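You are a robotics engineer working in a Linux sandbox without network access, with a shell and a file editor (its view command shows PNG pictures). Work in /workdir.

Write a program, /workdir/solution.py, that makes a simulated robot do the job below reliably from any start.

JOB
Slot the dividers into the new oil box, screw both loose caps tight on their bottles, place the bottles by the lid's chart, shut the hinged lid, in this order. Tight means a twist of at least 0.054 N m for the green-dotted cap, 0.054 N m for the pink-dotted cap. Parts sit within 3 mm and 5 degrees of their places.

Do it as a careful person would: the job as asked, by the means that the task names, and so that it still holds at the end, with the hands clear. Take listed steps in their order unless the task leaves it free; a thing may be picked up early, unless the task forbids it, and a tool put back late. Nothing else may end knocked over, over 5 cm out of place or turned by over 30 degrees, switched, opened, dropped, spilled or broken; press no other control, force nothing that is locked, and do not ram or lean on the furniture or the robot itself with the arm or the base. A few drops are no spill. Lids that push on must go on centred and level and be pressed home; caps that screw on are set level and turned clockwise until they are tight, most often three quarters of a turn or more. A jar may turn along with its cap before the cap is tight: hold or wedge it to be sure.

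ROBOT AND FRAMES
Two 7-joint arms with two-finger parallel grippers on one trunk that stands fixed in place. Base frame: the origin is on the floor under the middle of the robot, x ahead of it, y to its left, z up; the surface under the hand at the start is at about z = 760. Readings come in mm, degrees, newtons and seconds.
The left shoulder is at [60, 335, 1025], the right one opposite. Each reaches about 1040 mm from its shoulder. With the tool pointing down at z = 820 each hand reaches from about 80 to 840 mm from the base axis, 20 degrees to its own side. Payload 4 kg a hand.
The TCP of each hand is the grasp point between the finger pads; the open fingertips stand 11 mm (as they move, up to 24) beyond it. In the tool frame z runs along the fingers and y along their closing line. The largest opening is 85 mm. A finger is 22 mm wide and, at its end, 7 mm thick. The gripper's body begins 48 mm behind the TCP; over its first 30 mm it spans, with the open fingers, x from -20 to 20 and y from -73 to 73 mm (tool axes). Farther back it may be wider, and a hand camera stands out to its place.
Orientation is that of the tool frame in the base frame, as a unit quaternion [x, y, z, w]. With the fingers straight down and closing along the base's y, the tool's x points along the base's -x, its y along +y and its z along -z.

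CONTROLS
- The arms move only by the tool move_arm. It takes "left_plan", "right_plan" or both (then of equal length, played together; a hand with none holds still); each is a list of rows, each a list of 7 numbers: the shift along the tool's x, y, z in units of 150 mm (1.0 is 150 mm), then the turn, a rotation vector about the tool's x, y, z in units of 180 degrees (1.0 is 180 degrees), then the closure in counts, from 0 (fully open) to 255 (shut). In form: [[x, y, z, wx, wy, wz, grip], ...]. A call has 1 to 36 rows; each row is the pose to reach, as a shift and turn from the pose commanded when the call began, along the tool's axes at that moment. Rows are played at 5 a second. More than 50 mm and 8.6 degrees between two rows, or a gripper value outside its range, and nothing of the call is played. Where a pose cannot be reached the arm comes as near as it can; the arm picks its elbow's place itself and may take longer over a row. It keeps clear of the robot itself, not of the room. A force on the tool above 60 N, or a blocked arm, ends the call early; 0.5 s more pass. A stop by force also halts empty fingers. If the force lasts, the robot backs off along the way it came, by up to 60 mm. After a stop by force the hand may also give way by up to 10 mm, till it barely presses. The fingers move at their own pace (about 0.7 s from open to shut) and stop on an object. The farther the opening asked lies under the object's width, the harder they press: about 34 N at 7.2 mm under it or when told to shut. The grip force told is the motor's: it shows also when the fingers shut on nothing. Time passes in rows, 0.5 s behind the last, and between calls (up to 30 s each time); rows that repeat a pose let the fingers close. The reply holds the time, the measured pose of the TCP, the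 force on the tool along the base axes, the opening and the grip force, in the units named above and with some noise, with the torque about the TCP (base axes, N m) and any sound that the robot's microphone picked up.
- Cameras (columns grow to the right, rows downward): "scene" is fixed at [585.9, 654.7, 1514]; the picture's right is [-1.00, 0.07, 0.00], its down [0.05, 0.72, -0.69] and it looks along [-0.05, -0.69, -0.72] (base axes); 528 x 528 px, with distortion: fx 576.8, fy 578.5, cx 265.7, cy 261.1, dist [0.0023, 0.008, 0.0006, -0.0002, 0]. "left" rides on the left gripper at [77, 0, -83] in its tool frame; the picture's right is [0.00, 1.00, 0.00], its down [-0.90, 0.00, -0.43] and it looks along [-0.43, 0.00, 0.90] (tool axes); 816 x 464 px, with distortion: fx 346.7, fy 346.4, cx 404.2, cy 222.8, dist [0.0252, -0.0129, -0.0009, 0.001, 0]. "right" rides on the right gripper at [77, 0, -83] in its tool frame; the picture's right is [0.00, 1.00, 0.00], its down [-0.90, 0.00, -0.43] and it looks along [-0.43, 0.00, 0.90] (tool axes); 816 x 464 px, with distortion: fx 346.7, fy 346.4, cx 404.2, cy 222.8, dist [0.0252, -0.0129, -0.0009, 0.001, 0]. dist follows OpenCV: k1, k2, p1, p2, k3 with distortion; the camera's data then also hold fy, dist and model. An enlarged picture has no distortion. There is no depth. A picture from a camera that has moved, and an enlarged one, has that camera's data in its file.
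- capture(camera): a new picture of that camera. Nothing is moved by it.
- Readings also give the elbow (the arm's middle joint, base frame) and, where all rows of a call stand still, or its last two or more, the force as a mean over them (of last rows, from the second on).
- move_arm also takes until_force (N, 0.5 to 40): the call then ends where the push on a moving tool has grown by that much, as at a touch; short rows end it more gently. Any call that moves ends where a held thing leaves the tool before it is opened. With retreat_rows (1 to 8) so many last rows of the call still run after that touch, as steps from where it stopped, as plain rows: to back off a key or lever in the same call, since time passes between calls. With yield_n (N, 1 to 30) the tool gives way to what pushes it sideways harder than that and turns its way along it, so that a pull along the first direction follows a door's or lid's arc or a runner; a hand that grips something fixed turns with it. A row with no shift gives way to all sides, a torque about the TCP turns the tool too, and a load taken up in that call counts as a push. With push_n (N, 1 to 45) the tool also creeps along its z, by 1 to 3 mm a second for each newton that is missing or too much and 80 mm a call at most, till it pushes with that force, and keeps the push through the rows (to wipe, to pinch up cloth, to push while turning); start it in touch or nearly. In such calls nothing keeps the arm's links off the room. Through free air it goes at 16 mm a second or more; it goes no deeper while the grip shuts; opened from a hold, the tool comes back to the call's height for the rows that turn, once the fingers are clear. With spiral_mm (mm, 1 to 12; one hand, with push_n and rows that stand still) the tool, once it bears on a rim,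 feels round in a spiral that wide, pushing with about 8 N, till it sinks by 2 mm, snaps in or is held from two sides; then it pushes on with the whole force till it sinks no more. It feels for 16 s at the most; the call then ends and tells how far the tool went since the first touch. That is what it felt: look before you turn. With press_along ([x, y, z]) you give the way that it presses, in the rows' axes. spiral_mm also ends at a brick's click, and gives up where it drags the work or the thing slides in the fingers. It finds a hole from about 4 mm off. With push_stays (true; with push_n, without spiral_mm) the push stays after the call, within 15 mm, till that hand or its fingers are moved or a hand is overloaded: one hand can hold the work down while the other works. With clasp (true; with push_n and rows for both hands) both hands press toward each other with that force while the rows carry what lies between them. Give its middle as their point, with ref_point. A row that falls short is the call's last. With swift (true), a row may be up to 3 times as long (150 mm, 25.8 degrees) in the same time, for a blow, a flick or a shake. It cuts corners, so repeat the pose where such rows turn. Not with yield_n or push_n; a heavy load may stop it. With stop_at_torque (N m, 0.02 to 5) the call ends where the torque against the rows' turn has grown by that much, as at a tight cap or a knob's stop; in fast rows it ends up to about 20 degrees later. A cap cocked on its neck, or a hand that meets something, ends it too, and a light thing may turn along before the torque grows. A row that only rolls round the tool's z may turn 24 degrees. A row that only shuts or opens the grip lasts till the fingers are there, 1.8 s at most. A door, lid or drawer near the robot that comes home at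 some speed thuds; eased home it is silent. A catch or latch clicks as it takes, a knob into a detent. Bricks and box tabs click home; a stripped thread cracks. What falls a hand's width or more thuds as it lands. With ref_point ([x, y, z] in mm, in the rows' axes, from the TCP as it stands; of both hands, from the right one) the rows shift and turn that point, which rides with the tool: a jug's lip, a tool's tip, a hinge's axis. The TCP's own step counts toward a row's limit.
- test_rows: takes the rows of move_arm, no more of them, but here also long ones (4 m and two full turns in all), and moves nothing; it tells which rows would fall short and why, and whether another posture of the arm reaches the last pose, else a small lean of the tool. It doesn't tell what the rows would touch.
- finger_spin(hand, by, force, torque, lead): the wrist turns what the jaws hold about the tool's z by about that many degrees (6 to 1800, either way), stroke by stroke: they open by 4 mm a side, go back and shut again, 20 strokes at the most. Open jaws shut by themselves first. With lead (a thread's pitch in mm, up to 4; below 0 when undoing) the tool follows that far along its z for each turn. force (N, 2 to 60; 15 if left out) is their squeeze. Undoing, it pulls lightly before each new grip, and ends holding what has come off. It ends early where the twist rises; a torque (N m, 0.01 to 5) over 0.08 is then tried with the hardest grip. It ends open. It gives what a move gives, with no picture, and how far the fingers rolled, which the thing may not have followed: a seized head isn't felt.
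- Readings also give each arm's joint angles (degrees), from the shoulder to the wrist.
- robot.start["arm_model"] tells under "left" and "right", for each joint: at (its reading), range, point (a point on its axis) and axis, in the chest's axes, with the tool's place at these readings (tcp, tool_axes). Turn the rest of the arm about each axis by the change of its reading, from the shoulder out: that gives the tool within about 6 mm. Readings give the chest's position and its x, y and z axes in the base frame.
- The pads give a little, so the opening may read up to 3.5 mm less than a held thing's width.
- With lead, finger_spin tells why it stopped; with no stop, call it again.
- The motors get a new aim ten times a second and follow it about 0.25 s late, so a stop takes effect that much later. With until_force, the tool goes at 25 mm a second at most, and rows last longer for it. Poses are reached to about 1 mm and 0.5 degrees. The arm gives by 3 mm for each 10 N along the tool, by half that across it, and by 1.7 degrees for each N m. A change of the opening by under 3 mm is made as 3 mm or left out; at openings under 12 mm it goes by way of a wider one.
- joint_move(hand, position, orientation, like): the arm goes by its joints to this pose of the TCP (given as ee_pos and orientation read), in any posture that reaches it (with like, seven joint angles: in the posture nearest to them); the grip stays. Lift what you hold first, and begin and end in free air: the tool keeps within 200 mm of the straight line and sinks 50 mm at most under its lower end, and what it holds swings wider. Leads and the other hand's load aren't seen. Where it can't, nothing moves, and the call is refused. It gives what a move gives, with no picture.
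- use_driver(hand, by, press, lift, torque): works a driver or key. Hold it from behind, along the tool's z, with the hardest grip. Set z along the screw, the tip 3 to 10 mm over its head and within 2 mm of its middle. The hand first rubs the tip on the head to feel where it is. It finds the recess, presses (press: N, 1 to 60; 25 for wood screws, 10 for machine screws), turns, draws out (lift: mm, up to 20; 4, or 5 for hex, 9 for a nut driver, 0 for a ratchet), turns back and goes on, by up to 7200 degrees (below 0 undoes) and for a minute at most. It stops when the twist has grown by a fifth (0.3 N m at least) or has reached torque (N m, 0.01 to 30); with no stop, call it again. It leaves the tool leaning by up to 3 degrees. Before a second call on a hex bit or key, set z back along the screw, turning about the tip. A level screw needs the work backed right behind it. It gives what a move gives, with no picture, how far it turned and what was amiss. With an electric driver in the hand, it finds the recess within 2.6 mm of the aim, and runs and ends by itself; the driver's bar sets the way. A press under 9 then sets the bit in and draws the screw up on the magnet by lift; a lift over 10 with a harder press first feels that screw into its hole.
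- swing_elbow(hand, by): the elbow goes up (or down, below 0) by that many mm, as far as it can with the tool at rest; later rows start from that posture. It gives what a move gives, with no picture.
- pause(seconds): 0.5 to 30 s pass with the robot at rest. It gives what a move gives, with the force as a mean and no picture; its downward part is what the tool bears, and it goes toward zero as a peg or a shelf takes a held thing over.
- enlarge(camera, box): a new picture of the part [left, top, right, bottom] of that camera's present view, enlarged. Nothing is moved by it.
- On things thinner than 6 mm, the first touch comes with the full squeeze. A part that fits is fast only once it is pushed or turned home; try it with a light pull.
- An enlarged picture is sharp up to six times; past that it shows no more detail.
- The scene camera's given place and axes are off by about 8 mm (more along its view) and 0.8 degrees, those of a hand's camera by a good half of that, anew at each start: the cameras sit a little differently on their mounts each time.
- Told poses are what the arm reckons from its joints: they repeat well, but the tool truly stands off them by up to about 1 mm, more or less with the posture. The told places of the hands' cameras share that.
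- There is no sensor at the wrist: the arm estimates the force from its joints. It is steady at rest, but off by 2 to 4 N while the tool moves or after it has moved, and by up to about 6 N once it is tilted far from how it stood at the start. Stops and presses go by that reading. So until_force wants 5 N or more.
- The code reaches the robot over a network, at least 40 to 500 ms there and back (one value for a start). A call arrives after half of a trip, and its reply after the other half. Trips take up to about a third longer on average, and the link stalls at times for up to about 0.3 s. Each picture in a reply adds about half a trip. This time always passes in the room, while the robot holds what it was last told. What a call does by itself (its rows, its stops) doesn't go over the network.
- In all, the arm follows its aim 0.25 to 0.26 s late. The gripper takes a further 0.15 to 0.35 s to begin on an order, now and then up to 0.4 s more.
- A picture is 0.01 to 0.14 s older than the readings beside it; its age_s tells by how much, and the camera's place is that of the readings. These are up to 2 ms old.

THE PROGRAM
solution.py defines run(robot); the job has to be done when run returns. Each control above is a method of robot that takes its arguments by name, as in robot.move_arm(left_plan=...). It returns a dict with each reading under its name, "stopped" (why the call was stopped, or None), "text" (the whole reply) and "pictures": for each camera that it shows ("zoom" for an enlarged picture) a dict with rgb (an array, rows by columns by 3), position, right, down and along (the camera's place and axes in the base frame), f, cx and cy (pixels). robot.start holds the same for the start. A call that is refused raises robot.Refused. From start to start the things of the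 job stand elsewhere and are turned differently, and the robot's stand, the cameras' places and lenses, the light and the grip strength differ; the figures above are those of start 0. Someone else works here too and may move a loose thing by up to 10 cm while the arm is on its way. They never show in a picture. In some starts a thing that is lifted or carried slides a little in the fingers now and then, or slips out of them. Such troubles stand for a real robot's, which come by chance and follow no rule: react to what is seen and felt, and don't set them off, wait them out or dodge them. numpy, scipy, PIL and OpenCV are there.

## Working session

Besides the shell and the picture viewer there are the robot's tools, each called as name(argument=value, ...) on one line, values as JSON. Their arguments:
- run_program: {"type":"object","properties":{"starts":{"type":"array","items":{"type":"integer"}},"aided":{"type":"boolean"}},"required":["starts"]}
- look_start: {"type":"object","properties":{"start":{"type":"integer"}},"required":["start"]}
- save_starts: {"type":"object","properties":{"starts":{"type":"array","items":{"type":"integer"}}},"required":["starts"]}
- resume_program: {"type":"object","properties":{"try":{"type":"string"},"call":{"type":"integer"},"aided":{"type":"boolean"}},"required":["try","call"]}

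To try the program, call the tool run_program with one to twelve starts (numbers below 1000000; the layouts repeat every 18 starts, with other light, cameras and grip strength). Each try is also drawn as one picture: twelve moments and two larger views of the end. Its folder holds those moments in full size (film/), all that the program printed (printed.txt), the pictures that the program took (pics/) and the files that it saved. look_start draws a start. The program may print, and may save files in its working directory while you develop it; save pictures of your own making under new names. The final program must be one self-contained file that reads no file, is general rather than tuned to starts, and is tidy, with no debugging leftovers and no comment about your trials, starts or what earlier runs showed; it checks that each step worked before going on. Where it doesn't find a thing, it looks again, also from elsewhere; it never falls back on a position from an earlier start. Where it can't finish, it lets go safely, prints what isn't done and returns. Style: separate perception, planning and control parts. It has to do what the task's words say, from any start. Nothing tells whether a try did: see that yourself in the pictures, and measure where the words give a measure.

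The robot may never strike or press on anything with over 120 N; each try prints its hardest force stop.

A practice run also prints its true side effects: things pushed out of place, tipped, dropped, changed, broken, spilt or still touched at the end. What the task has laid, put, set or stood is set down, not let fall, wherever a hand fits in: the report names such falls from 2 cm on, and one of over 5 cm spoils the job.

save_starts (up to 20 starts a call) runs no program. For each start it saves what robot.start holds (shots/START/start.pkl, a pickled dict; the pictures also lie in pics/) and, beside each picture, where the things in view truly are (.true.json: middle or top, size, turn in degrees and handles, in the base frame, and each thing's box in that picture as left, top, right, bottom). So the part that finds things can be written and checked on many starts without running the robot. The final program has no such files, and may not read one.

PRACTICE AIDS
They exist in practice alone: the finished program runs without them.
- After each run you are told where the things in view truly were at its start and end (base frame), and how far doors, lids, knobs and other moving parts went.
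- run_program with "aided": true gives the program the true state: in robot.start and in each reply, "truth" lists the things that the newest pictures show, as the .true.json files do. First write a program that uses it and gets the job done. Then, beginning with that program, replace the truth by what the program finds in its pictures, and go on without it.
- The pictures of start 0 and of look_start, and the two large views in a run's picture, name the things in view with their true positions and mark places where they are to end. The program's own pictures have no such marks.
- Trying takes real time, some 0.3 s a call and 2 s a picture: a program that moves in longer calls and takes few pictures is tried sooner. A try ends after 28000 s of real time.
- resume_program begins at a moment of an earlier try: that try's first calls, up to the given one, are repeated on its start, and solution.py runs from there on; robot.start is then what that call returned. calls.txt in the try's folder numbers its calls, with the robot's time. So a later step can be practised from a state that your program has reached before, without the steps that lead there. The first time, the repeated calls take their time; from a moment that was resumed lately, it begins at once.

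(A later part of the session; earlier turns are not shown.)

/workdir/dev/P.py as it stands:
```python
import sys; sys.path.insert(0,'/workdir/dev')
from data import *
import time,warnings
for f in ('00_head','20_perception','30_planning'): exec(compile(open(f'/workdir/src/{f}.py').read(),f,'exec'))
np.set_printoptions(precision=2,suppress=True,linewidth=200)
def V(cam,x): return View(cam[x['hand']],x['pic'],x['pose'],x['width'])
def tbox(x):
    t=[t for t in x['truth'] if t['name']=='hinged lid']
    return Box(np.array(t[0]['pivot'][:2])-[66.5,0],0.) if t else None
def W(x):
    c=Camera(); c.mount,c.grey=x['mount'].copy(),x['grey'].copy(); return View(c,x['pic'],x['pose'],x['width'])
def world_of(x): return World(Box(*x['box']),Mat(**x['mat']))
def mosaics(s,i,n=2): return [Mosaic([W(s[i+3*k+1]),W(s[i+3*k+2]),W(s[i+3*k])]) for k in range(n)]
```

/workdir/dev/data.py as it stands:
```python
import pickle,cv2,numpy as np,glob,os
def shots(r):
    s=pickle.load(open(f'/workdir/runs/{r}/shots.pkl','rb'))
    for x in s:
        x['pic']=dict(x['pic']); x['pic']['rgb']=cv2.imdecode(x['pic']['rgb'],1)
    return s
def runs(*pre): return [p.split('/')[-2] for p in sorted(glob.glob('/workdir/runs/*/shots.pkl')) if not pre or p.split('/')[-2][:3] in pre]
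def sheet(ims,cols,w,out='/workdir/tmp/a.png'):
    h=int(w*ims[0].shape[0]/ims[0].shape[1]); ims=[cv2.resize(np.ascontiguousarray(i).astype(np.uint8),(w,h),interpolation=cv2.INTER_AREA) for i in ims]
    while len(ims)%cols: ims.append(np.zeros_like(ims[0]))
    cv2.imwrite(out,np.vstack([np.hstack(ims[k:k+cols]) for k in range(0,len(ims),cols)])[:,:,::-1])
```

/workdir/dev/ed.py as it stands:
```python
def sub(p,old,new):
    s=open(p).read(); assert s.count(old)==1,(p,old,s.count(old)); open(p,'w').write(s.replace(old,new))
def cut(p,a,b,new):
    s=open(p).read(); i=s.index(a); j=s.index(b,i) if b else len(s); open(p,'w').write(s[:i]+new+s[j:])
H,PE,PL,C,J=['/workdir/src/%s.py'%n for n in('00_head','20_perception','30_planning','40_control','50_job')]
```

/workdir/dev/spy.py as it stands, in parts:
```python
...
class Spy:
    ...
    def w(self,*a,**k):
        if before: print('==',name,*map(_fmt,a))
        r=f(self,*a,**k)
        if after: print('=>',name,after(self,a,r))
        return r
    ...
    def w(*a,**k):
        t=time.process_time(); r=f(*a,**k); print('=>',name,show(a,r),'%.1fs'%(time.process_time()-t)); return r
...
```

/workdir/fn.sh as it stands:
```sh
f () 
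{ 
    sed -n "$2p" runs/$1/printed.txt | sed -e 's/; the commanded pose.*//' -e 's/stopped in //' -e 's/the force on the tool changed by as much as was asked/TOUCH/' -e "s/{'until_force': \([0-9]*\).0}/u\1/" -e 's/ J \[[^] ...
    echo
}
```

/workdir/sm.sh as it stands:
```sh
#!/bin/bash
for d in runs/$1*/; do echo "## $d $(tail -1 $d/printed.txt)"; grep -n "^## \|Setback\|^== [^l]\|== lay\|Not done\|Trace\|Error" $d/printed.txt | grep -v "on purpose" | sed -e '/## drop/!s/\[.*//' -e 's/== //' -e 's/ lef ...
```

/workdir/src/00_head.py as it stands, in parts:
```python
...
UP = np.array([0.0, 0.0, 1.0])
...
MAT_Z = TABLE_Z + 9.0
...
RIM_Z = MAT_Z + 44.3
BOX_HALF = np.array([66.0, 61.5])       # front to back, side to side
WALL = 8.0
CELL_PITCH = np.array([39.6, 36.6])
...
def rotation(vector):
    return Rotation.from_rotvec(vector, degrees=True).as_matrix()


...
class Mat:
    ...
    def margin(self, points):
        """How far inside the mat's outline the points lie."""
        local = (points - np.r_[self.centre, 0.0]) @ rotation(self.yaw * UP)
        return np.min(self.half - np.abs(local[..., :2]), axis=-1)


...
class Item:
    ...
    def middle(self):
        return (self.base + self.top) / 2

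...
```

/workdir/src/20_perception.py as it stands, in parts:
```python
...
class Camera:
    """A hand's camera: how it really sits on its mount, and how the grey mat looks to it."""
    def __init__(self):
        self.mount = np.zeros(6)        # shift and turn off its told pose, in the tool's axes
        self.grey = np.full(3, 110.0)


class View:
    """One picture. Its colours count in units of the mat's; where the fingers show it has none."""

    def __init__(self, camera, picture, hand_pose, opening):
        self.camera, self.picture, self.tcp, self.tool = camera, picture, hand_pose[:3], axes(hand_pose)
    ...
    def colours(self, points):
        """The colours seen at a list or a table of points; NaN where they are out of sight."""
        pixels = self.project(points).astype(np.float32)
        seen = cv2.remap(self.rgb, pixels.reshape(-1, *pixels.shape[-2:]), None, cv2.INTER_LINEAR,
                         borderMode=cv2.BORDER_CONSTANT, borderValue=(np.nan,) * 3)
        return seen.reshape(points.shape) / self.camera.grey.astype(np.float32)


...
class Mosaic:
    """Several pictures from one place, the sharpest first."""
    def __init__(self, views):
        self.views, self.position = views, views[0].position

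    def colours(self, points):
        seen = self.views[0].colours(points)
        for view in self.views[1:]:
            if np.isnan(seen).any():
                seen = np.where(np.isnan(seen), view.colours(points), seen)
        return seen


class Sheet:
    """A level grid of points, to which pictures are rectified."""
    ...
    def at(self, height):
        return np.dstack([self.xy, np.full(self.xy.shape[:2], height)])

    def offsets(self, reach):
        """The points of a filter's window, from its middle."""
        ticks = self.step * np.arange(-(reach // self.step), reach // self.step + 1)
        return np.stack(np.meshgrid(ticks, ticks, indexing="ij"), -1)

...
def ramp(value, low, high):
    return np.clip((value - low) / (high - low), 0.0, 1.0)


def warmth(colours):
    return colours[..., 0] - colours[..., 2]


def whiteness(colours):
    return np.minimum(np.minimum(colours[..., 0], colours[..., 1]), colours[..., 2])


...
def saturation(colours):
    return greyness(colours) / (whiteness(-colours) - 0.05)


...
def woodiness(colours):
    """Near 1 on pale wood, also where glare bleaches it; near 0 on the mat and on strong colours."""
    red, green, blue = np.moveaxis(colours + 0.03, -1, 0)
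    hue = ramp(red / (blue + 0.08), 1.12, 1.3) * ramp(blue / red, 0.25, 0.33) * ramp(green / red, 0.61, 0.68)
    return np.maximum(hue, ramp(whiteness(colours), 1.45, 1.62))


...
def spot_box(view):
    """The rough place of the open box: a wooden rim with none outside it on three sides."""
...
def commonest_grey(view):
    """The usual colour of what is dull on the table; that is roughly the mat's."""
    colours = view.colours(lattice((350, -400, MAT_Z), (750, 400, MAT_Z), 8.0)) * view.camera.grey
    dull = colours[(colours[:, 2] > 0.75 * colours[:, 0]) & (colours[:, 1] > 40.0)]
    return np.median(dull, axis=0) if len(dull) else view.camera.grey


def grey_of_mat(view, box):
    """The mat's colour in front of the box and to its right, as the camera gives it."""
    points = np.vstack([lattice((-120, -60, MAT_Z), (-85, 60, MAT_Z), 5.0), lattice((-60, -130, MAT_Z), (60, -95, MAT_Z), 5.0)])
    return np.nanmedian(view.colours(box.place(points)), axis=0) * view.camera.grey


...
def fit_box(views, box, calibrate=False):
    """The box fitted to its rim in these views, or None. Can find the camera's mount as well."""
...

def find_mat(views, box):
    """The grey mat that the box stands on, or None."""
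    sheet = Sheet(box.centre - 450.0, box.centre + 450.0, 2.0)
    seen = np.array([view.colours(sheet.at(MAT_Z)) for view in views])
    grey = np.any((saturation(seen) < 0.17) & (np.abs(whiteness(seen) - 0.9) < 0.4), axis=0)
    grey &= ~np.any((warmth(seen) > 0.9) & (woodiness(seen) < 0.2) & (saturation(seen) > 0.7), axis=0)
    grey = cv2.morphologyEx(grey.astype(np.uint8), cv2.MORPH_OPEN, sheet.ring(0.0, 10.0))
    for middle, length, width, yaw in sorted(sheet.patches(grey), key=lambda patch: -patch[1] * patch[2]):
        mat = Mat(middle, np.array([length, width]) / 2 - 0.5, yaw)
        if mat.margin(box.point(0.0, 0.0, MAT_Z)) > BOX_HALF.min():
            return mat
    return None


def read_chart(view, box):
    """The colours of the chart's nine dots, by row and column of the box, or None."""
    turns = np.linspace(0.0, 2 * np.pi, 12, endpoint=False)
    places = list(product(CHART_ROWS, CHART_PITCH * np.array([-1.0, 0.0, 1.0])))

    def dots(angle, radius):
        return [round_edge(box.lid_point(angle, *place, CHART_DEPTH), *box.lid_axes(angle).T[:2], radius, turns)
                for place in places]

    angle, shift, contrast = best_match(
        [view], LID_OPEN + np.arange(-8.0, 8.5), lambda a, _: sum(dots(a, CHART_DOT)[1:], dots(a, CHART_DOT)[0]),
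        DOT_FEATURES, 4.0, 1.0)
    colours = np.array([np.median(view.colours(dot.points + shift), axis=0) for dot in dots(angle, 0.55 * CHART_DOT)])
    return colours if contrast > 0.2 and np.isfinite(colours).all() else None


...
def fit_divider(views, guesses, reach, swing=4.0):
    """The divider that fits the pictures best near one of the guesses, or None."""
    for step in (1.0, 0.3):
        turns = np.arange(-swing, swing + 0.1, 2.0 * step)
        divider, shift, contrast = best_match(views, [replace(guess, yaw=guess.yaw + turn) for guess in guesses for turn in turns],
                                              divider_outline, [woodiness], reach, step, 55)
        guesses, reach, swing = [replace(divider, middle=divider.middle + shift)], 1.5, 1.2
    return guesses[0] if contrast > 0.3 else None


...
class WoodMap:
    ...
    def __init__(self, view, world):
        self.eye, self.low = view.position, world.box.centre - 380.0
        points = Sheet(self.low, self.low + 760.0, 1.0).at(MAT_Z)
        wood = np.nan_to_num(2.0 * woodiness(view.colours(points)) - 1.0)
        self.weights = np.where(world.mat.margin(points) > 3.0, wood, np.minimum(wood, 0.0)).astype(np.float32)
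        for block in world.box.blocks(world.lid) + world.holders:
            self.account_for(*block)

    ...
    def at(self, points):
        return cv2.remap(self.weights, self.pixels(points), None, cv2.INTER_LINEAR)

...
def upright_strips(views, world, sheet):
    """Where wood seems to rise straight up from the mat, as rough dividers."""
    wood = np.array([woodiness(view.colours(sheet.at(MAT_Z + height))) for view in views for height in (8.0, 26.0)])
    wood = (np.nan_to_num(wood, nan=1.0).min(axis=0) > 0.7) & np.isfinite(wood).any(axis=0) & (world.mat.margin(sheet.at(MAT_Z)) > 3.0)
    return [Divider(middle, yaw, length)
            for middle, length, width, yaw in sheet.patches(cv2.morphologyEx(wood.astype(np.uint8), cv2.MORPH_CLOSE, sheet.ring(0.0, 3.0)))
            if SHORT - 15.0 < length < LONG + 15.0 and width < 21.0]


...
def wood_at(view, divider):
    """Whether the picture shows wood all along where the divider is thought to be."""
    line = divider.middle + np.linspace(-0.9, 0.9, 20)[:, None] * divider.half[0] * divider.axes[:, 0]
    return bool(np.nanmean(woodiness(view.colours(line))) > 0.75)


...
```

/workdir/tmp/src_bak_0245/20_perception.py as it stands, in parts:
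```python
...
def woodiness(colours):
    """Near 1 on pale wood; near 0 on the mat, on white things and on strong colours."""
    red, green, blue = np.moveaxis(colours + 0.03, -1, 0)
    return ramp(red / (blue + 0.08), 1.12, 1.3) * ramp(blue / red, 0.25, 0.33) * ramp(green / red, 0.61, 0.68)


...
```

```bash
cd /workdir; ./sm.sh 032 8 | cut -c1-230 | grep -v "^ D122 D122 D113 D113 screw_on cap#3 run_down b3 tighten b3 screw_on cap#7 run_down b7 tighten b7 P.*swing_lid$"; head -60 runs/032_start503/printed.txt | grep -v "^  [rl] \|shot" | cut -c1-200
```

```text
## runs/032_start198/ END t 1478.5 cpu 50
 D122 D122 D113 D113 screw_on cap#3 run_down b3 tighten b3 up cap#None relocate cap#None up cap#None relocate cap#None screw_on cap#7 run_down b7 tighten b7 P#2 P#7 P#6 P#3 P#0 P#8 P#5 up b4 relocate b4 P#4 up b1 relocate b1 P#1 s
## runs/032_start500/ END t 1084.6 cpu 38

   !17 Setback  the views of the box do not agree -> D122 D122 D113 D113 screw_on cap#3 run_down b3 tighten b3 screw_on cap#7 run_down b7 tighten b7 P#7 P#2 P#6 P#3 P#0 P#8 P#4 P#1 up b5 relocate b5 P#5 swing_lid
## runs/032_start501/ END t 1204.9 cpu 42
 D122 D122 D113 D113 screw_on cap#3 run_down b3 tighten b3 up cap#None relocate cap#None up cap#None relocate cap#None screw_on cap#7 run_down b7 tighten b7 P#6 P#2 P#7 P#3 P#8 P#0 P#1 P#5 P#4 swing_lid
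## runs/032_start502/ END t 974.2 cpu 37
## runs/032_start503/ END t 550.5 cpu 25

   !18 Setback  the views of the box do not agree ->
   !39 Setback  the views of the box do not agree ->
   !60 Setback  the views of the box do not agree ->
   !81 Setback  the views of the box do not agree ->
   !102 Setback  the views of the box do not agree ->
   !123 Setback  the views of the box do not agree ->
   !144 Setback  the views of the box do not agree ->
## runs/032_start504/ END t 1278.1 cpu 44
 D122 D122 D113 square_up div113 D113 screw_on cap#3 run_down b3 tighten b3 up cap#None relocate cap#None up cap#None relocate cap#None screw_on cap#7 run_down b7 tighten b7 P#7 P#2 P#6 P#3 P#0 P#8 P#5 up b4 relocate b4 P#4 up b1 
## runs/032_start505/ END t 988.1 cpu 39
 D122 D122 square_up div122 D113 D113 screw_on cap#3 run_down b3 tighten b3 screw_on cap#7 run_down b7 tighten b7 P#2 P#7 P#6 P#3 P#0 P#8 P#5 P#1 up b4 relocate b4 P#4 swing_lid
## runs/032_start506/ END t 988.9 cpu 42
 D122 D122 D113 D113 screw_on cap#3 run_down b3 set_aside <generator object plans_to_set_aside at  relocate b3 tighten b3 screw_on cap#7 run_down b7 tighten b7 P#6 P#2 P#7 P#8 P#0 P#3 P#1 P#4 P#5 swing_lid
## runs/032_start507/ END t 998.9 cpu 41
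 D122 D122 D113 D113 screw_on cap#3 run_down b3 tighten b3 screw_on cap#7 run_down b7 set_aside <generator object plans_to_set_aside at  relocate b7 tighten b7 P#7 P#2 P#6 P#3 P#8 P#0 P#4 P#1 P#5 swing_lid
## runs/032_start508/ END t 1128.2 cpu 56
 lay_flat div113 D122 turn_on_edge div122 D122 square_up div122 D113 D113 screw_on cap#3 run_down b3 tighten b3 screw_on cap#7 run_down b7 tighten b7 P#7 P#2 P#6 P#3 P#0 P#8 P#4 P#1 up b5 relocate b5 P#5 swing_lid
## runs/032_start509/ END t 1240.9 cpu 55
 D122 square_up div122 square_up div122 square_up div122
   !258 Setback  the divider does not find its grooves -> D122 D122 D113 D113 up cap#None relocate cap#None up cap#None relocate cap#None screw_on cap#3 run_down b3 tighten b3 screw_on cap#7 run_down b7 tighten b7 P#7 P#6 P#2 P#3 
## runs/032_start510/ END t 1097.0 cpu 40
=> fit_box None 0.2s
Setback: the views of the box do not agree
== let_go left
== let_go right
=> fit_box None 0.1s
Setback: the views of the box do not agree
== let_go left
== let_go right
=> fit_box None 0.2s
Setback: the views of the box do not agree
```

```bash
cd /workdir/dev; cat > /tmp/v.py <<'E'
import P
from P import *
new=P.woodiness
def old(colours):
    red, green, blue = np.moveaxis(colours + 0.03, -1, 0)
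    return ramp(red / (blue + 0.08), 1.12, 1.3) * ramp(blue / red, 0.25, 0.33) * ramp(green / red, 0.61, 0.68)
ims=[]
for r in ('032_start503','032_start500','032_start508','032_start509'):
    s=shots(r); x=s[0]; v=W(x); v.camera.grey=np.full(3,110.); v.camera.grey=commonest_grey(v); o=[]
    for f in (old,new):
        P.woodiness=f; b=spot_box(v); o.append(b and (b.centre-tbox(x).centre,b.yaw))
    print(r,v.camera.grey,o)
    if r[-3:] in('503','500'): ims+=[x['pic']['rgb'],np.dstack([new(x['pic']['rgb']/v.camera.grey)*255]*3)]
s=shots('032_start508'); x=[x for x in s if x['tag']=='survey_dividers'][0]; print(x['grey']); ims+=[x['pic']['rgb'],np.dstack([new(x['pic']['rgb']/x['grey'])*255]*3)]
sheet(ims,2,700)
E
PYTHONPATH=.:$PYTHONPATH python /tmp/v.py; cd ..; grep -n "find_dividers\|TRUE.*divider\|^==" runs/032_start508/printed.txt | head -12 | cut -c1-250;  grep -n "end_offset\|HELD\|^==\|fit_box" runs/032_start509/printed.txt | awk -F: '$1<260' | cut -c1-100 | uniq -f1 | sed -n 3,40p
```

```text
032_start503 [91.72 94.55 92.8 ] [(array([-3.5,  2. ]), np.float64(0.0)), (array([-15.5,   2. ]), np.float64(0.0))]
032_start500 [ 99.18 105.14 104.78] [(array([-4.5, -6. ]), np.float64(0.0)), (array([-20.5,  -6. ]), np.float64(0.0))]
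032_start508 [147.78 156.47 165.27] [(array([11.5, -2. ]), np.float64(4.0)), (array([ 9.5, -2. ]), np.float64(0.0))]
032_start509 [110.5  119.15 120.39] [(array([ 3.5, -6. ]), np.float64(0.0)), (array([-12.5,  -6. ]), np.float64(0.0))]
[107.22 119.   127.55]
55:=> find_dividers [div113[608.8, -109.1, 784.7]@89.8 r20 div122[560.8, -114.8, 785.0]@89.8 r0 div113[460.8, -114.5, 785.0]@90.0 r0 div113[510.8, -114.6, 785.0]@90.1 r0] 2.4s
63:=> find_dividers [div113[608.2, -108.6, 785.0]@89.5 r16 div122[560.5, -114.7, 785.0]@90.2 r0 div113[510.5, -114.9, 785.0]@89.8 r0 div113[460.4, -114.7, 785.0]@90.0 r0] 3.6s
64:== lay_flat div113[608.2, -108.6, 785.0]@89.5 r16
74:      TRUE long divider [608.0, -115.0, 795.0] -90.0 0
77:      TRUE long divider [608.0, -115.0, 835.0] -91.0 0
80:      TRUE long divider [407.0, -36.0, 806.0] -90.0 30
83:      TRUE long divider [406.0, -37.0, 783.0] -90.0 31
85:      TRUE long divider [408.0, -37.0, 782.0] -90.0 39
87:      TRUE long divider [417.0, -37.0, 770.0] -90.0 90
102:=> find_dividers [div122[559.5, -115.0, 785.0]@89.6 r0 div113[509.5, -114.9, 785.0]@89.8 r0 div113[459.4, -114.7, 785.0]@90.0 r0 div122[418.1, -36.1, 770.5]@90.4 r90] 1.4s
111:=> find_dividers [div122[559.2, -115.3, 785.0]@89.6 r0 div113[508.9, -114.9, 785.0]@89.8 r0 div113[459.4, -114.7, 785.0]@90.0 r0 div122[417.7, -36.1, 770.5]@90.4 r90] 1.9s
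122:      TRUE long divider+ [559.0, -115.0, 796.0] -91.0 0
44:=> fit_box box[641.2, 30.4]@-0.15 0.0s
64:      HELD r long divider [0.3, 0.5, 27.8] tilt 1
66:      HELD r long divider [0.2, 1.1, 27.7] tilt 0
69:      HELD r long divider [0.2, 0.6, 27.3] tilt 0
71:== insert div122[712.0, -166.1, 785.0]@90.0 r0
73:      HELD r long divider [-1.6, 0.4, 28.4] tilt 1
76:      HELD r long divider [0.2, -1.4, 27.0] tilt 1
79:=> fit_box box[640.6, 31.3]@0.21 0.0s
81:=> end_offset 0.91 0.0s
83:      HELD r long divider [0.0, -0.5, 27.7] tilt 1
86:      HELD r long divider [-0.3, -0.7, 28.0] tilt 1
89:      HELD r long divider [-0.1, -1.0, 27.5] tilt 0
92:      HELD r long divider [0.2, -1.4, 27.7] tilt 1
95:      HELD r long divider [0.7, -1.3, 27.6] tilt 1
98:=> fit_box box[640.7, 31.6]@0.20 0.0s
100:=> end_offset -0.2 0.0s
102:      HELD r long divider [0.2, -0.6, 27.8] tilt 1
105:      HELD r long divider [0.4, -0.8, 27.3] tilt 1
108:      HELD r long divider [0.7, -1.0, 27.4] tilt 1
111:      HELD r long divider [0.4, -0.7, 27.4] tilt 1
113:== square_up div122[712.0, -166.1, 785.0]@90.0 r0
115:      HELD r long divider [1.1, -0.3, 27.4] tilt 1
118:      HELD r long divider [0.2, -0.5, 27.5] tilt 0
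121:      HELD r long divider [0.6, 0.1, 26.8] tilt 0
123:      HELD r long divider [0.1, -0.2, 27.3] tilt 0
126:      HELD r long divider [0.4, -0.4, 27.5] tilt 0
129:      HELD r long divider [0.4, -1.2, 26.9] tilt 1
132:=> fit_box box[640.8, 31.5]@0.16 0.0s
134:=> end_offset -0.02 0.0s
136:      HELD r long divider [-0.1, -1.4, 27.4] tilt 1
139:      HELD r long divider [0.5, -0.5, 27.5] tilt 1
142:      HELD r long divider [-0.2, -1.0, 27.0] tilt 0
145:      HELD r long divider [0.7, -1.5, 27.8] tilt 1
148:      HELD r long divider [0.5, -0.3, 27.3] tilt 1
151:=> fit_box box[640.7, 31.3]@0.18 0.0s
153:=> end_offset 0.43 0.0s
155:      HELD r long divider [-0.2, -1.5, 27.2] tilt 1
158:      HELD r long divider [0.3, -0.7, 27.5] tilt 1
```

View /workdir/tmp/a.png

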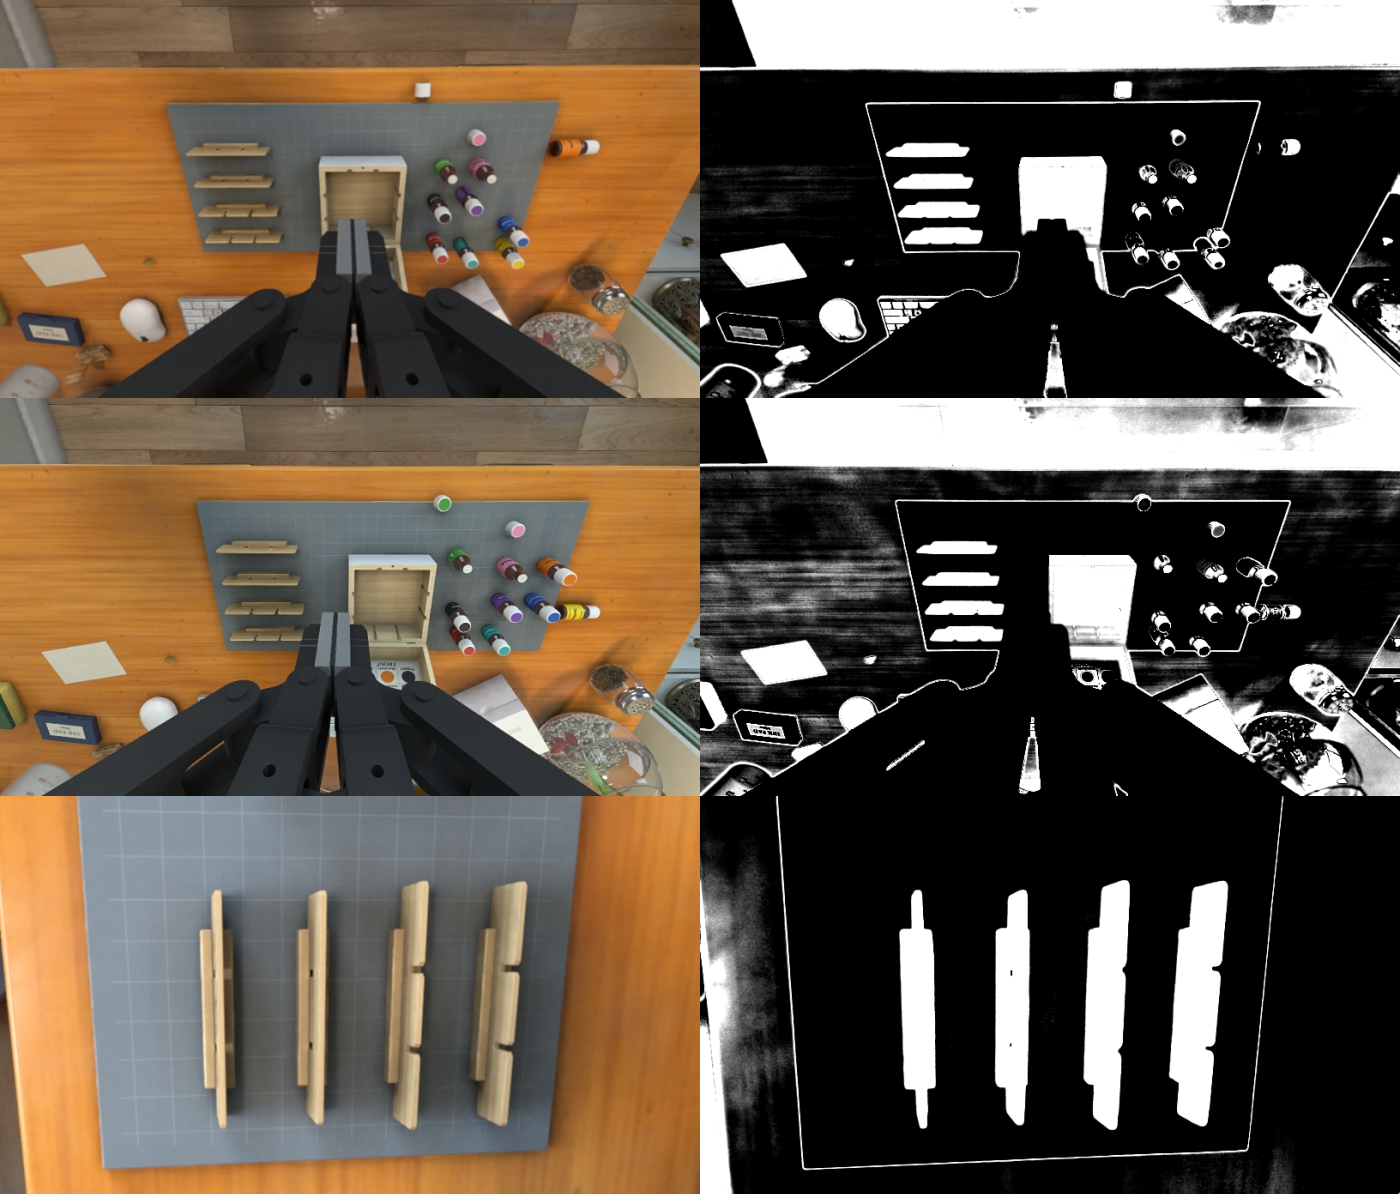

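```bash
cd /workdir/dev; cat > /tmp/v.py <<'E'
import P
from P import *
new=P.woodiness
def old(colours):
    red, green, blue = np.moveaxis(colours + 0.03, -1, 0)
    return ramp(red / (blue + 0.08), 1.12, 1.3) * ramp(blue / red, 0.25, 0.33) * ramp(green / red, 0.61, 0.68)
s=shots('032_start508'); i=[i for i,x in enumerate(s) if x['tag']=='survey_dividers'][0]
vs=[Mosaic([W(s[i+2*k]),W(s[i+2*k+1])]) for k in range(3)]; w=world_of(s[i]); print(w.mat,w.box)
sh=Sheet(w.box.centre - 380.0, w.box.centre + 380.0, 1.0)
for f in (old,new):
    P.woodiness=f; print([(d.middle.round(),round(d.length)) for d in upright_strips(vs[:2],w,sh)])
wood = np.array([new(view.colours(sh.at(MAT_Z + height))) for view in vs[:2] for height in (8.0, 26.0)])
wood=(np.nan_to_num(wood, nan=1.0).min(axis=0) > 0.7)*1.; ins=(w.mat.margin(sh.at(MAT_Z)) > 3.0)*1.
x=s[i+2]
sheet([x['pic']['rgb'],np.dstack([new(x['pic']['rgb']/x['grey'])*255]*3),np.dstack([wood,ins*.5,wood])[200:540,40:640]*255],2,700)
E
PYTHONPATH=.:$PYTHONPATH python /tmp/v.py; grep -n "find_mat" ../runs/03[12]*/printed.txt | cut -c9-120
```

```text
Mat(centre=array([525.14, 119.25]), half=array([236.5, 128.5]), yaw=90.0) Box(centre=array([539.71,  80.17]), yaw=np.float64(-0.07402691003607687))
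[]
[]
031_start198/printed.txt:18:=> find_mat mat[575.0, -19.1][276.5, 128.5]@90.0 0.1s
031_start207/printed.txt:18:=> find_mat mat[475.6, 128.9][277.5, 128.5]@90.0 0.2s
031_start415/printed.txt:19:=> find_mat mat[474.2, -69.1][277.5, 128.3]@90.7 0.2s
031_start416/printed.txt:19:=> find_mat mat[475.6, -19.7][276.2, 127.5]@90.7 0.2s
031_start418/printed.txt:18:=> find_mat mat[524.7, 77.3][275.5, 128.5]@90.0 0.1s
031_start420/printed.txt:19:=> find_mat mat[475.3, 30.1][275.5, 128.5]@90.0 0.2s
031_start421/printed.txt:19:=> find_mat mat[575.5, 78.7][276.5, 129.5]@90.0 0.1s
032_start198/printed.txt:18:=> find_mat mat[575.0, -19.2][276.5, 128.5]@90.0 0.2s
032_start500/printed.txt:39:=> find_mat mat[624.7, 29.3][276.5, 128.5]@90.0 0.2s
032_start501/printed.txt:18:=> find_mat mat[523.6, -18.2][276.5, 128.5]@90.0 0.2s
032_start502/printed.txt:18:=> find_mat mat[525.6, -19.2][275.4, 128.9]@90.3 0.2s
032_start504/printed.txt:19:=> find_mat mat[573.6, -19.1][276.5, 127.5]@90.0 0.2s
032_start505/printed.txt:19:=> find_mat mat[474.8, -68.7][276.5, 128.5]@90.0 0.2s
032_start506/printed.txt:18:=> find_mat mat[474.9, -21.6][276.5, 128.5]@90.0 0.2s
032_start507/printed.txt:19:=> find_mat mat[525.9, -18.9][276.5, 128.5]@90.0 0.2s
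032_start508/printed.txt:19:=> find_mat mat[525.1, 119.3][236.5, 128.5]@90.0 0.2s
032_start509/printed.txt:18:=> find_mat mat[627.3, 30.1][277.2, 130.2]@90.4 0.2s
032_start510/printed.txt:19:=> find_mat mat[474.7, 30.3][277.5, 128.5]@90.0 0.1s
```

View /workdir/tmp/a.png

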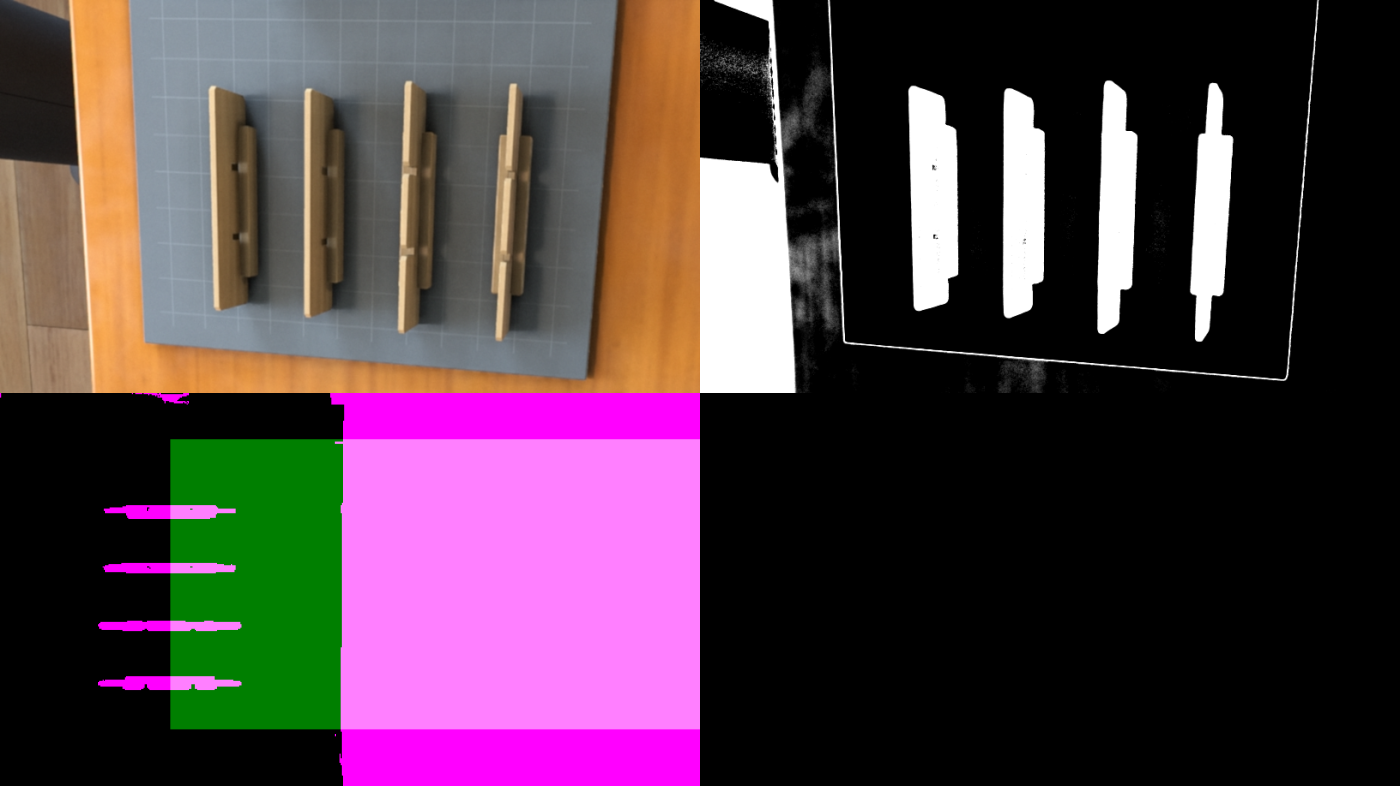

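```bash
cd /workdir/dev; cat > /tmp/v.py <<'E'
from P import *
s=shots('032_start508'); i=[i for i,x in enumerate(s) if x['tag']=='survey_dividers'][0]
cam=W(s[i]).camera; box=world_of(s[i]).box
views=[View(cam,x['pic'],x['pose'],x['width']) for x in s[:7]]; print([x['tag'] for x in s[:8]])
sh = Sheet(box.centre - [250,450], box.centre + [250,450], 2.0)
seen = np.array([view.colours(sh.at(MAT_Z)) for view in views])
g=(saturation(seen) < 0.17) & (np.abs(whiteness(seen) - 0.9) < 0.4)
t=(warmth(seen) > 0.9) & (woodiness(seen) < 0.2) & (saturation(seen) > 0.7)
sheet([s[0]['pic']['rgb'],np.nan_to_num(seen[0]*110).clip(0,255),np.dstack([t[0],g[0],0*g[0]])*255,np.dstack([t.any(0),g.any(0),0*g[0]])*255],2,700)
E
PYTHONPATH=.:$PYTHONPATH python /tmp/v.py
```

```text
['find_box', 'calibrate', 'calibrate', 'calibrate', 'calibrate', 'calibrate', 'calibrate', 'calibrate']
```

View /workdir/tmp/a.png

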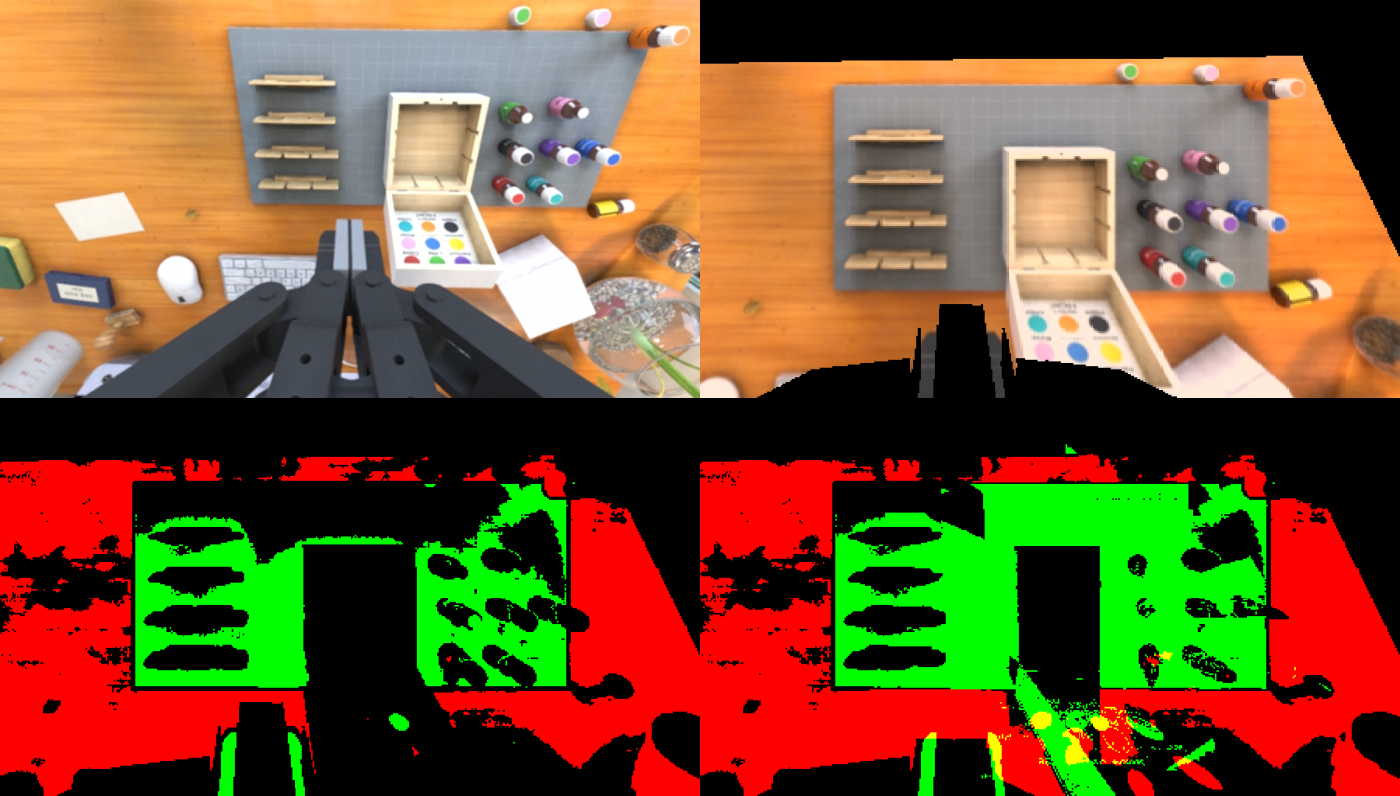

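```bash
cd /workdir/dev; cat > /tmp/e.py <<'E'
from ed import *
sub(PE,'''    """Near 1 on pale wood, also where glare bleaches it; near 0 on the mat and on strong colours."""
    red, green, blue = np.moveaxis(colours + 0.03, -1, 0)
    hue = ramp(red / (blue + 0.08), 1.12, 1.3) * ramp(blue / red, 0.25, 0.33) * ramp(green / red, 0.61, 0.68)
    return np.maximum(hue, ramp(whiteness(colours), 1.45, 1.62))
''','''    """Near 1 on pale wood; near 0 on the mat, on white things and on strong colours."""
    red, green, blue = np.moveaxis(colours + 0.03, -1, 0)
    return ramp(red / (blue + 0.08), 1.12, 1.3) * ramp(blue / red, 0.25, 0.33) * ramp(green / red, 0.61, 0.68)
''')
sub(PE,'''        self.grey = np.full(3, 110.0)

''','''        self.grey = np.full(3, 110.0)

    def wood(self, colours):
        """Like woodiness, but also near 1 where glare has bleached the picture."""
        return np.maximum(woodiness(colours), ramp((colours * self.grey)[..., :2].min(axis=-1), 225.0, 245.0))

''')
sub(PE,'''        self.views, self.position = views, views[0].position
''','''        self.views, self.camera, self.position = views, views[0].camera, views[0].position
''')
sub(PE,'divider_outline, [woodiness], reach','divider_outline, [views[0].camera.wood], reach')
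sub(PE,'2.0 * woodiness(view.colours(points))','2.0 * view.camera.wood(view.colours(points))')
sub(PE,'wood = np.array([woodiness(view.colours(sheet.at(MAT_Z + height)))','wood = np.array([view.camera.wood(view.colours(sheet.at(MAT_Z + height)))')
sub(PE,'np.nanmean(woodiness(view.colours(line)))','np.nanmean(view.camera.wood(view.colours(line)))')
cut(PE,'def find_mat','def read_chart','''def find_mat(views, box):
    """The mat that the box stands on, or None: it is grey within its outline, and the table is not."""
    sheet = Sheet(box.centre - 450.0, box.centre + 450.0, 2.0)
    least = np.fmin.reduce([saturation(view.colours(sheet.at(MAT_Z))) for view in views])
    grey, best = np.nan_to_num(1.0 - 2.0 * ramp(least, 0.2, 0.5)), (0.7, None)
    for yaw in box.yaw + np.arange(-15.0, 15.5):
        inside = np.min(MAT_HALF - np.abs(sheet.offsets(330.0) @ rotation(yaw * UP)[:2, :2]), axis=-1)
        band = np.sign(inside) * np.maximum(12.0 - np.abs(inside), 0.0)
        score = cv2.filter2D(grey, -1, band / band[band > 0.0].sum(), borderType=cv2.BORDER_CONSTANT)
        if score.max() > best[0]:
            best = (score.max(), Mat(sheet.xy.reshape(-1, 2)[score.argmax()], MAT_HALF, yaw))
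    return best[1]


''')
sub(H,'''BOX_HALF = np.array([66.0, 61.5])       # front to back, side to side
''','''MAT_HALF = np.array([129.0, 277.0])     # front to back, side to side
BOX_HALF = np.array([66.0, 61.5])
''')
E
PYTHONPATH=.:$PYTHONPATH python /tmp/e.py; cat > t_mat.py <<'E'
import P
from P import *
seen=set()
for r in runs()[::-1]:
    st=r.split('start')[1]
    if st in seen: continue
    s=shots(r)
    if s[0]['tag']!='find_box' or len(s)<8 or not s[0].get('truth') or not tbox(s[0]): continue
    seen.add(st); tb=tbox(s[0]); cam=Camera()
    v0=View(cam,s[0]['pic'],s[0]['pose'],s[0]['width']); cam.grey=commonest_grey(v0); b=spot_box(v0)
    vs=[]
    for x in s[1:7]:
        if x['tag']=='calibrate' and x['hand']=='right': vs.append(View(cam,x['pic'],x['pose'],x['width']))
    cam.grey=np.nanmedian([grey_of_mat(v,b) for v in vs],axis=0)
    b2=fit_box(vs,b,True); t=time.time(); m=b2 and find_mat([v0]+vs,b2)
    print(st,len(vs),(b.centre-tb.centre).round(),b.yaw,b2 and ((b2.centre-tb.centre).round(1).tolist(),round(float(b2.yaw),2)),m and ((m.centre-b2.centre).round().tolist(),round(float(m.yaw),1)),'%.1f'%(time.time()-t))
E
python t_mat.py
```

```text
510 6 [-2.  2.] 0.0 ([-0.8, 0.3], -0.04) ([-16.0, -2.0], -0.0) 0.7
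509 6 [ 4. -6.] 0.0 ([0.6, 0.3], 0.03) ([-14.0, -2.0], 0.0) 0.5
508 6 [12. -2.] 4.0 ([-0.4, 0.2], -0.05) ([-16.0, -2.0], -0.1) 0.6
507 6 [ 2. -2.] 0.0 ([0.4, 0.1], -0.07) ([-16.0, 0.0], -0.1) 0.6
506 6 [ 0. -4.] 0.0 ([0.4, -0.6], -0.11) ([-16.0, -2.0], -0.1) 0.6
505 6 [-4.  2.] 0.0 ([0.3, 0.3], -0.09) ([-16.0, 0.0], -0.1) 0.5
504 6 [2. 0.] 0.0 ([-0.9, -0.1], -0.15) ([-16.0, 0.0], -0.2) 0.5
503 6 [-4.  2.] 0.0 ([0.2, 0.3], -0.03) ([-16.0, 0.0], -0.0) 0.5
502 6 [-6. -4.] 0.0 ([-0.7, 0.5], 0.04) ([-14.0, 0.0], 0.0) 0.6
501 6 [ 6. -4.] 0.0 ([-1.9, 0.8], 0.13) ([-16.0, 0.0], 0.1) 0.6
500 6 [-4. -6.] 0.0 ([-0.6, 0.2], -0.06) ([-16.0, -2.0], -0.1) 0.5
198 6 [6. 0.] 0.0 ([0.5, -0.2], -0.12) ([-16.0, 0.0], -0.1) 0.5
421 6 [-4.  2.] 0.0 ([-1.0, -0.3], 0.02) ([-16.0, -2.0], 0.0) 0.5
420 6 [-0.  2.] 0.0 ([-0.2, 0.1], -0.02) ([-16.0, -2.0], -0.0) 0.6
418 6 [ 2. -6.] 0.0 ([-0.8, -0.7], 0.02) ([-16.0, -2.0], 0.0) 0.6
416 6 [0. 0.] 0.0 ([0.9, 0.4], -0.09) ([-16.0, -2.0], -0.1) 0.5
415 6 [2. 0.] 0.0 ([0.2, -0.0], -0.02) ([-16.0, -0.0], -0.0) 0.5
207 6 [ 8. -2.] 0.0 ([0.1, -1.1], -0.04) ([-16.0, -2.0], -0.0) 0.5
413 6 [-2.  2.] 0.0 ([0.0, 0.1], -0.08) ([-16.0, -0.0], -0.1) 0.6
411 6 [-6.  0.] 0.0 ([-0.8, -0.1], -0.16) ([-16.0, -2.0], -0.2) 0.6
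404 6 [-6. -4.] 0.0 ([-1.6, 0.9], 0.34) ([-16.0, -2.0], 0.3) 0.6
383 6 [4. 2.] 0.0 ([-0.6, 0.3], -0.02) ([-16.0, 0.0], -0.0) 0.6
381 6 [-0. -2.] 0.0 ([-0.7, 0.3], -0.12) ([-16.0, -0.0], -0.1) 0.5
412 6 [-0.  0.] 0.0 ([-0.9, 0.4], 0.0) ([-16.0, -2.0], 0.0) 0.6
410 6 [-10.   0.] 0.0 ([-1.0, -0.4], -0.12) ([-16.0, -2.0], -0.1) 0.6
407 6 [ 4. -2.] 0.0 ([0.4, -0.2], -0.09) ([-16.0, -2.0], -0.1) 0.5
406 6 [ 8. -2.] 0.0 ([0.6, 0.3], 0.06) ([-14.0, 0.0], 0.1) 0.5
380 6 [-8. -4.] 0.0 ([-1.2, -0.0], -0.06) ([-16.0, -2.0], -0.1) 0.6
372 6 [-6.  4.] 0.0 ([0.4, -0.4], 0.04) ([-16.0, 0.0], 0.0) 0.5
369 6 [ -0. -12.] 0.0 ([-0.7, 0.0], -0.07) ([-16.0, -2.0], -0.1) 0.7
367 6 [-4. -6.] 0.0 ([-1.3, -0.3], -0.0) ([-16.0, -2.0], -0.0) 0.5
365 6 [2. 0.] 0.0 ([-0.1, -1.6], -0.28) ([-16.0, 0.0], -0.3) 0.5
361 6 [-0.  4.] 0.0 ([-0.0, 0.8], 0.02) ([-16.0, -0.0], 0.0) 0.5
322 6 [ 0. -4.] 0.0 ([0.8, -0.4], -0.05) ([-14.0, 0.0], -0.0) 0.5
321 6 [4. 0.] 0.0 ([-0.2, -0.3], -0.18) ([-16.0, -2.0], -0.2) 0.6
323 6 [-2.  2.] 0.0 ([0.5, -0.4], 0.0) ([-16.0, -2.0], 0.0) 0.6
320 6 [-4. -4.] 0.0 ([-0.8, -0.2], -0.07) ([-16.0, -0.0], -0.1) 0.5
310 6 [-2. -4.] 0.0 ([-0.7, 0.0], -0.03) ([-16.0, -2.0], -0.0) 0.5
numpy/lib/_nanfunctions_impl.py:1214: RuntimeWarning: Mean of empty slice
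  return np.nanmean(a, axis, out=out, keepdims=keepdims)
Traceback (most recent call last):
  File "/workdir/dev/t_mat.py", line 15, in <module>
    b2=fit_box(vs,b,True); t=time.time(); m=b2 and find_mat([v0]+vs,b2)
  File "20_perception", line 302, in fit_box
IndexError: list index out of range
```

```bash
cd /workdir; . ./fn.sh; sed -n 71,258p runs/032_start509/printed.txt | grep "TOUCH\|as much as\|TRUE long\|end_offset\|fit_box\|^==" | sed -e 's/; the commanded pose.*//' -e 's/ J \[[^]]*\].*//' -e "s/{'until_force': \([0-9]*\).0}/u\1/" | awk '/TRUE/{last=$0;next} {if(last)print last; last=""; print}' | cut -c1-110 | head -70; grep -n "=> calibrate" runs/032_start509/printed.txt; sed -n 258,330p runs/032_start509/printed.txt | grep "end_offset\|fit_box\|^=="
```

```text
== insert div122[712.0, -166.1, 785.0]@90.0 r0
      TRUE long divider [618.0, 47.0, 853.0] 179.0 1
=> fit_box box[640.6, 31.3]@0.21 0.0s
=> end_offset 0.91 0.0s
      TRUE long divider [644.0, 49.0, 839.0] 180.0 1
  r 79 move 8 u5 [638.0, 50.0, 856.0] -180 -10 0 F [-0.4, -0.7, 0.8] w 2.9 38
      TRUE long divider [617.0, 50.0, 853.0] -180.0 1
=> fit_box box[640.7, 31.6]@0.20 0.0s
=> end_offset -0.2 0.0s
      TRUE long divider [642.0, 49.0, 839.0] -180.0 1
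  r 88 move 8 u5 [638.2, 50.9, 856.1] -180 -9 -0 F [-0.8, -0.9, 2.2] w 2.9 38
      TRUE long divider [642.0, 49.0, 852.0] -180.0 1
== square_up div122[712.0, -166.1, 785.0]@90.0 r0
      TRUE long divider [632.0, -69.0, 811.0] 180.0 1
  r 91 move 7 u6 [628.4, -67.6, 812.1] -180 -10 -0 F [0.0, -1.3, -0.1] w 2.9 37
      TRUE long divider [617.0, 49.0, 851.0] 180.0 1
=> fit_box box[640.8, 31.5]@0.16 0.0s
=> end_offset -0.02 0.0s
      TRUE long divider [643.0, 50.0, 838.0] 180.0 1
  r 102 move 8 u5 [638.0, 49.9, 855.5] 180 -10 -0 F [0.7, -0.3, 1.8] w 2.9 37
      TRUE long divider [618.0, 48.0, 852.0] -180.0 1
=> fit_box box[640.7, 31.3]@0.18 0.0s
=> end_offset 0.43 0.0s
      TRUE long divider [643.0, 49.0, 838.0] -180.0 1
  r 111 move 8 u5 [639.5, 50.3, 856.5] -180 -10 -0 F [-1.4, -0.5, 1.8] w 2.9 38
      TRUE long divider [644.0, 48.0, 850.0] 180.0 1
== square_up div122[712.0, -166.1, 785.0]@90.0 r0
      TRUE long divider [633.0, -69.0, 810.0] -180.0 1
  r 114 move 7 u6 [628.7, -68.9, 811.8] -180 -10 0 F [-0.7, -0.9, 0.2] w 2.9 38
      TRUE long divider [618.0, 49.0, 851.0] -180.0 0
=> fit_box box[641.1, 31.4]@0.09 0.0s
=> end_offset -0.47 0.0s
      TRUE long divider [643.0, 49.0, 839.0] -180.0 1
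  r 125 move 8 u5 [637.6, 49.9, 855.2] -179 -10 -0 F [0.4, -1.5, 1.0] w 2.9 38
      TRUE long divider [619.0, 49.0, 852.0] 180.0 1
=> fit_box box[640.8, 31.7]@0.12 0.0s
=> end_offset 0.85 0.0s
      TRUE long divider [646.0, 49.0, 838.0] 180.0 1
  r 134 move 8 u5 [642.0, 50.0, 855.8] -180 -10 0 F [0.3, -1.0, 1.2] w 2.9 37
      TRUE long divider [646.0, 49.0, 851.0] 180.0 1
== square_up div122[712.0, -166.1, 785.0]@90.0 r0
      TRUE long divider [633.0, -69.0, 810.0] 180.0 1
  r 137 move 7 u6 [629.4, -67.7, 812.3] -180 -9 -0 F [-1.6, -1.0, 0.3] w 2.9 38
      TRUE long divider [619.0, 49.0, 852.0] 180.0 0
=> fit_box box[641.0, 31.6]@0.17 0.0s
=> end_offset 0.03 0.0s
      TRUE long divider [641.0, 49.0, 839.0] 180.0 0
  r 148 move 8 u5 [637.0, 50.1, 854.2] -180 -10 0 F [-0.6, -0.5, 1.5] w 2.9 38
17:=> calibrate [right 6 [0.79, 4.95, 1.9, -0.34, -0.12, 0.26] [108.04, 118.53, 118.57] box[641.1, 30.3]@0.03]
34:=> calibrate [left 6 [-1.83, 0.6, 0.29, -0.08, 0.24, -0.26] [95.85, 103.39, 103.37] box[640.6, 30.3]@0.04]
== let_go left
== let_go right
=> fit_box box[641.9, 30.7]@-0.10 0.0s
== insert div122[713.2, -167.6, 785.0]@90.0 r0
=> fit_box box[641.5, 31.7]@0.18 0.0s
=> end_offset 2.4 0.0s
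```

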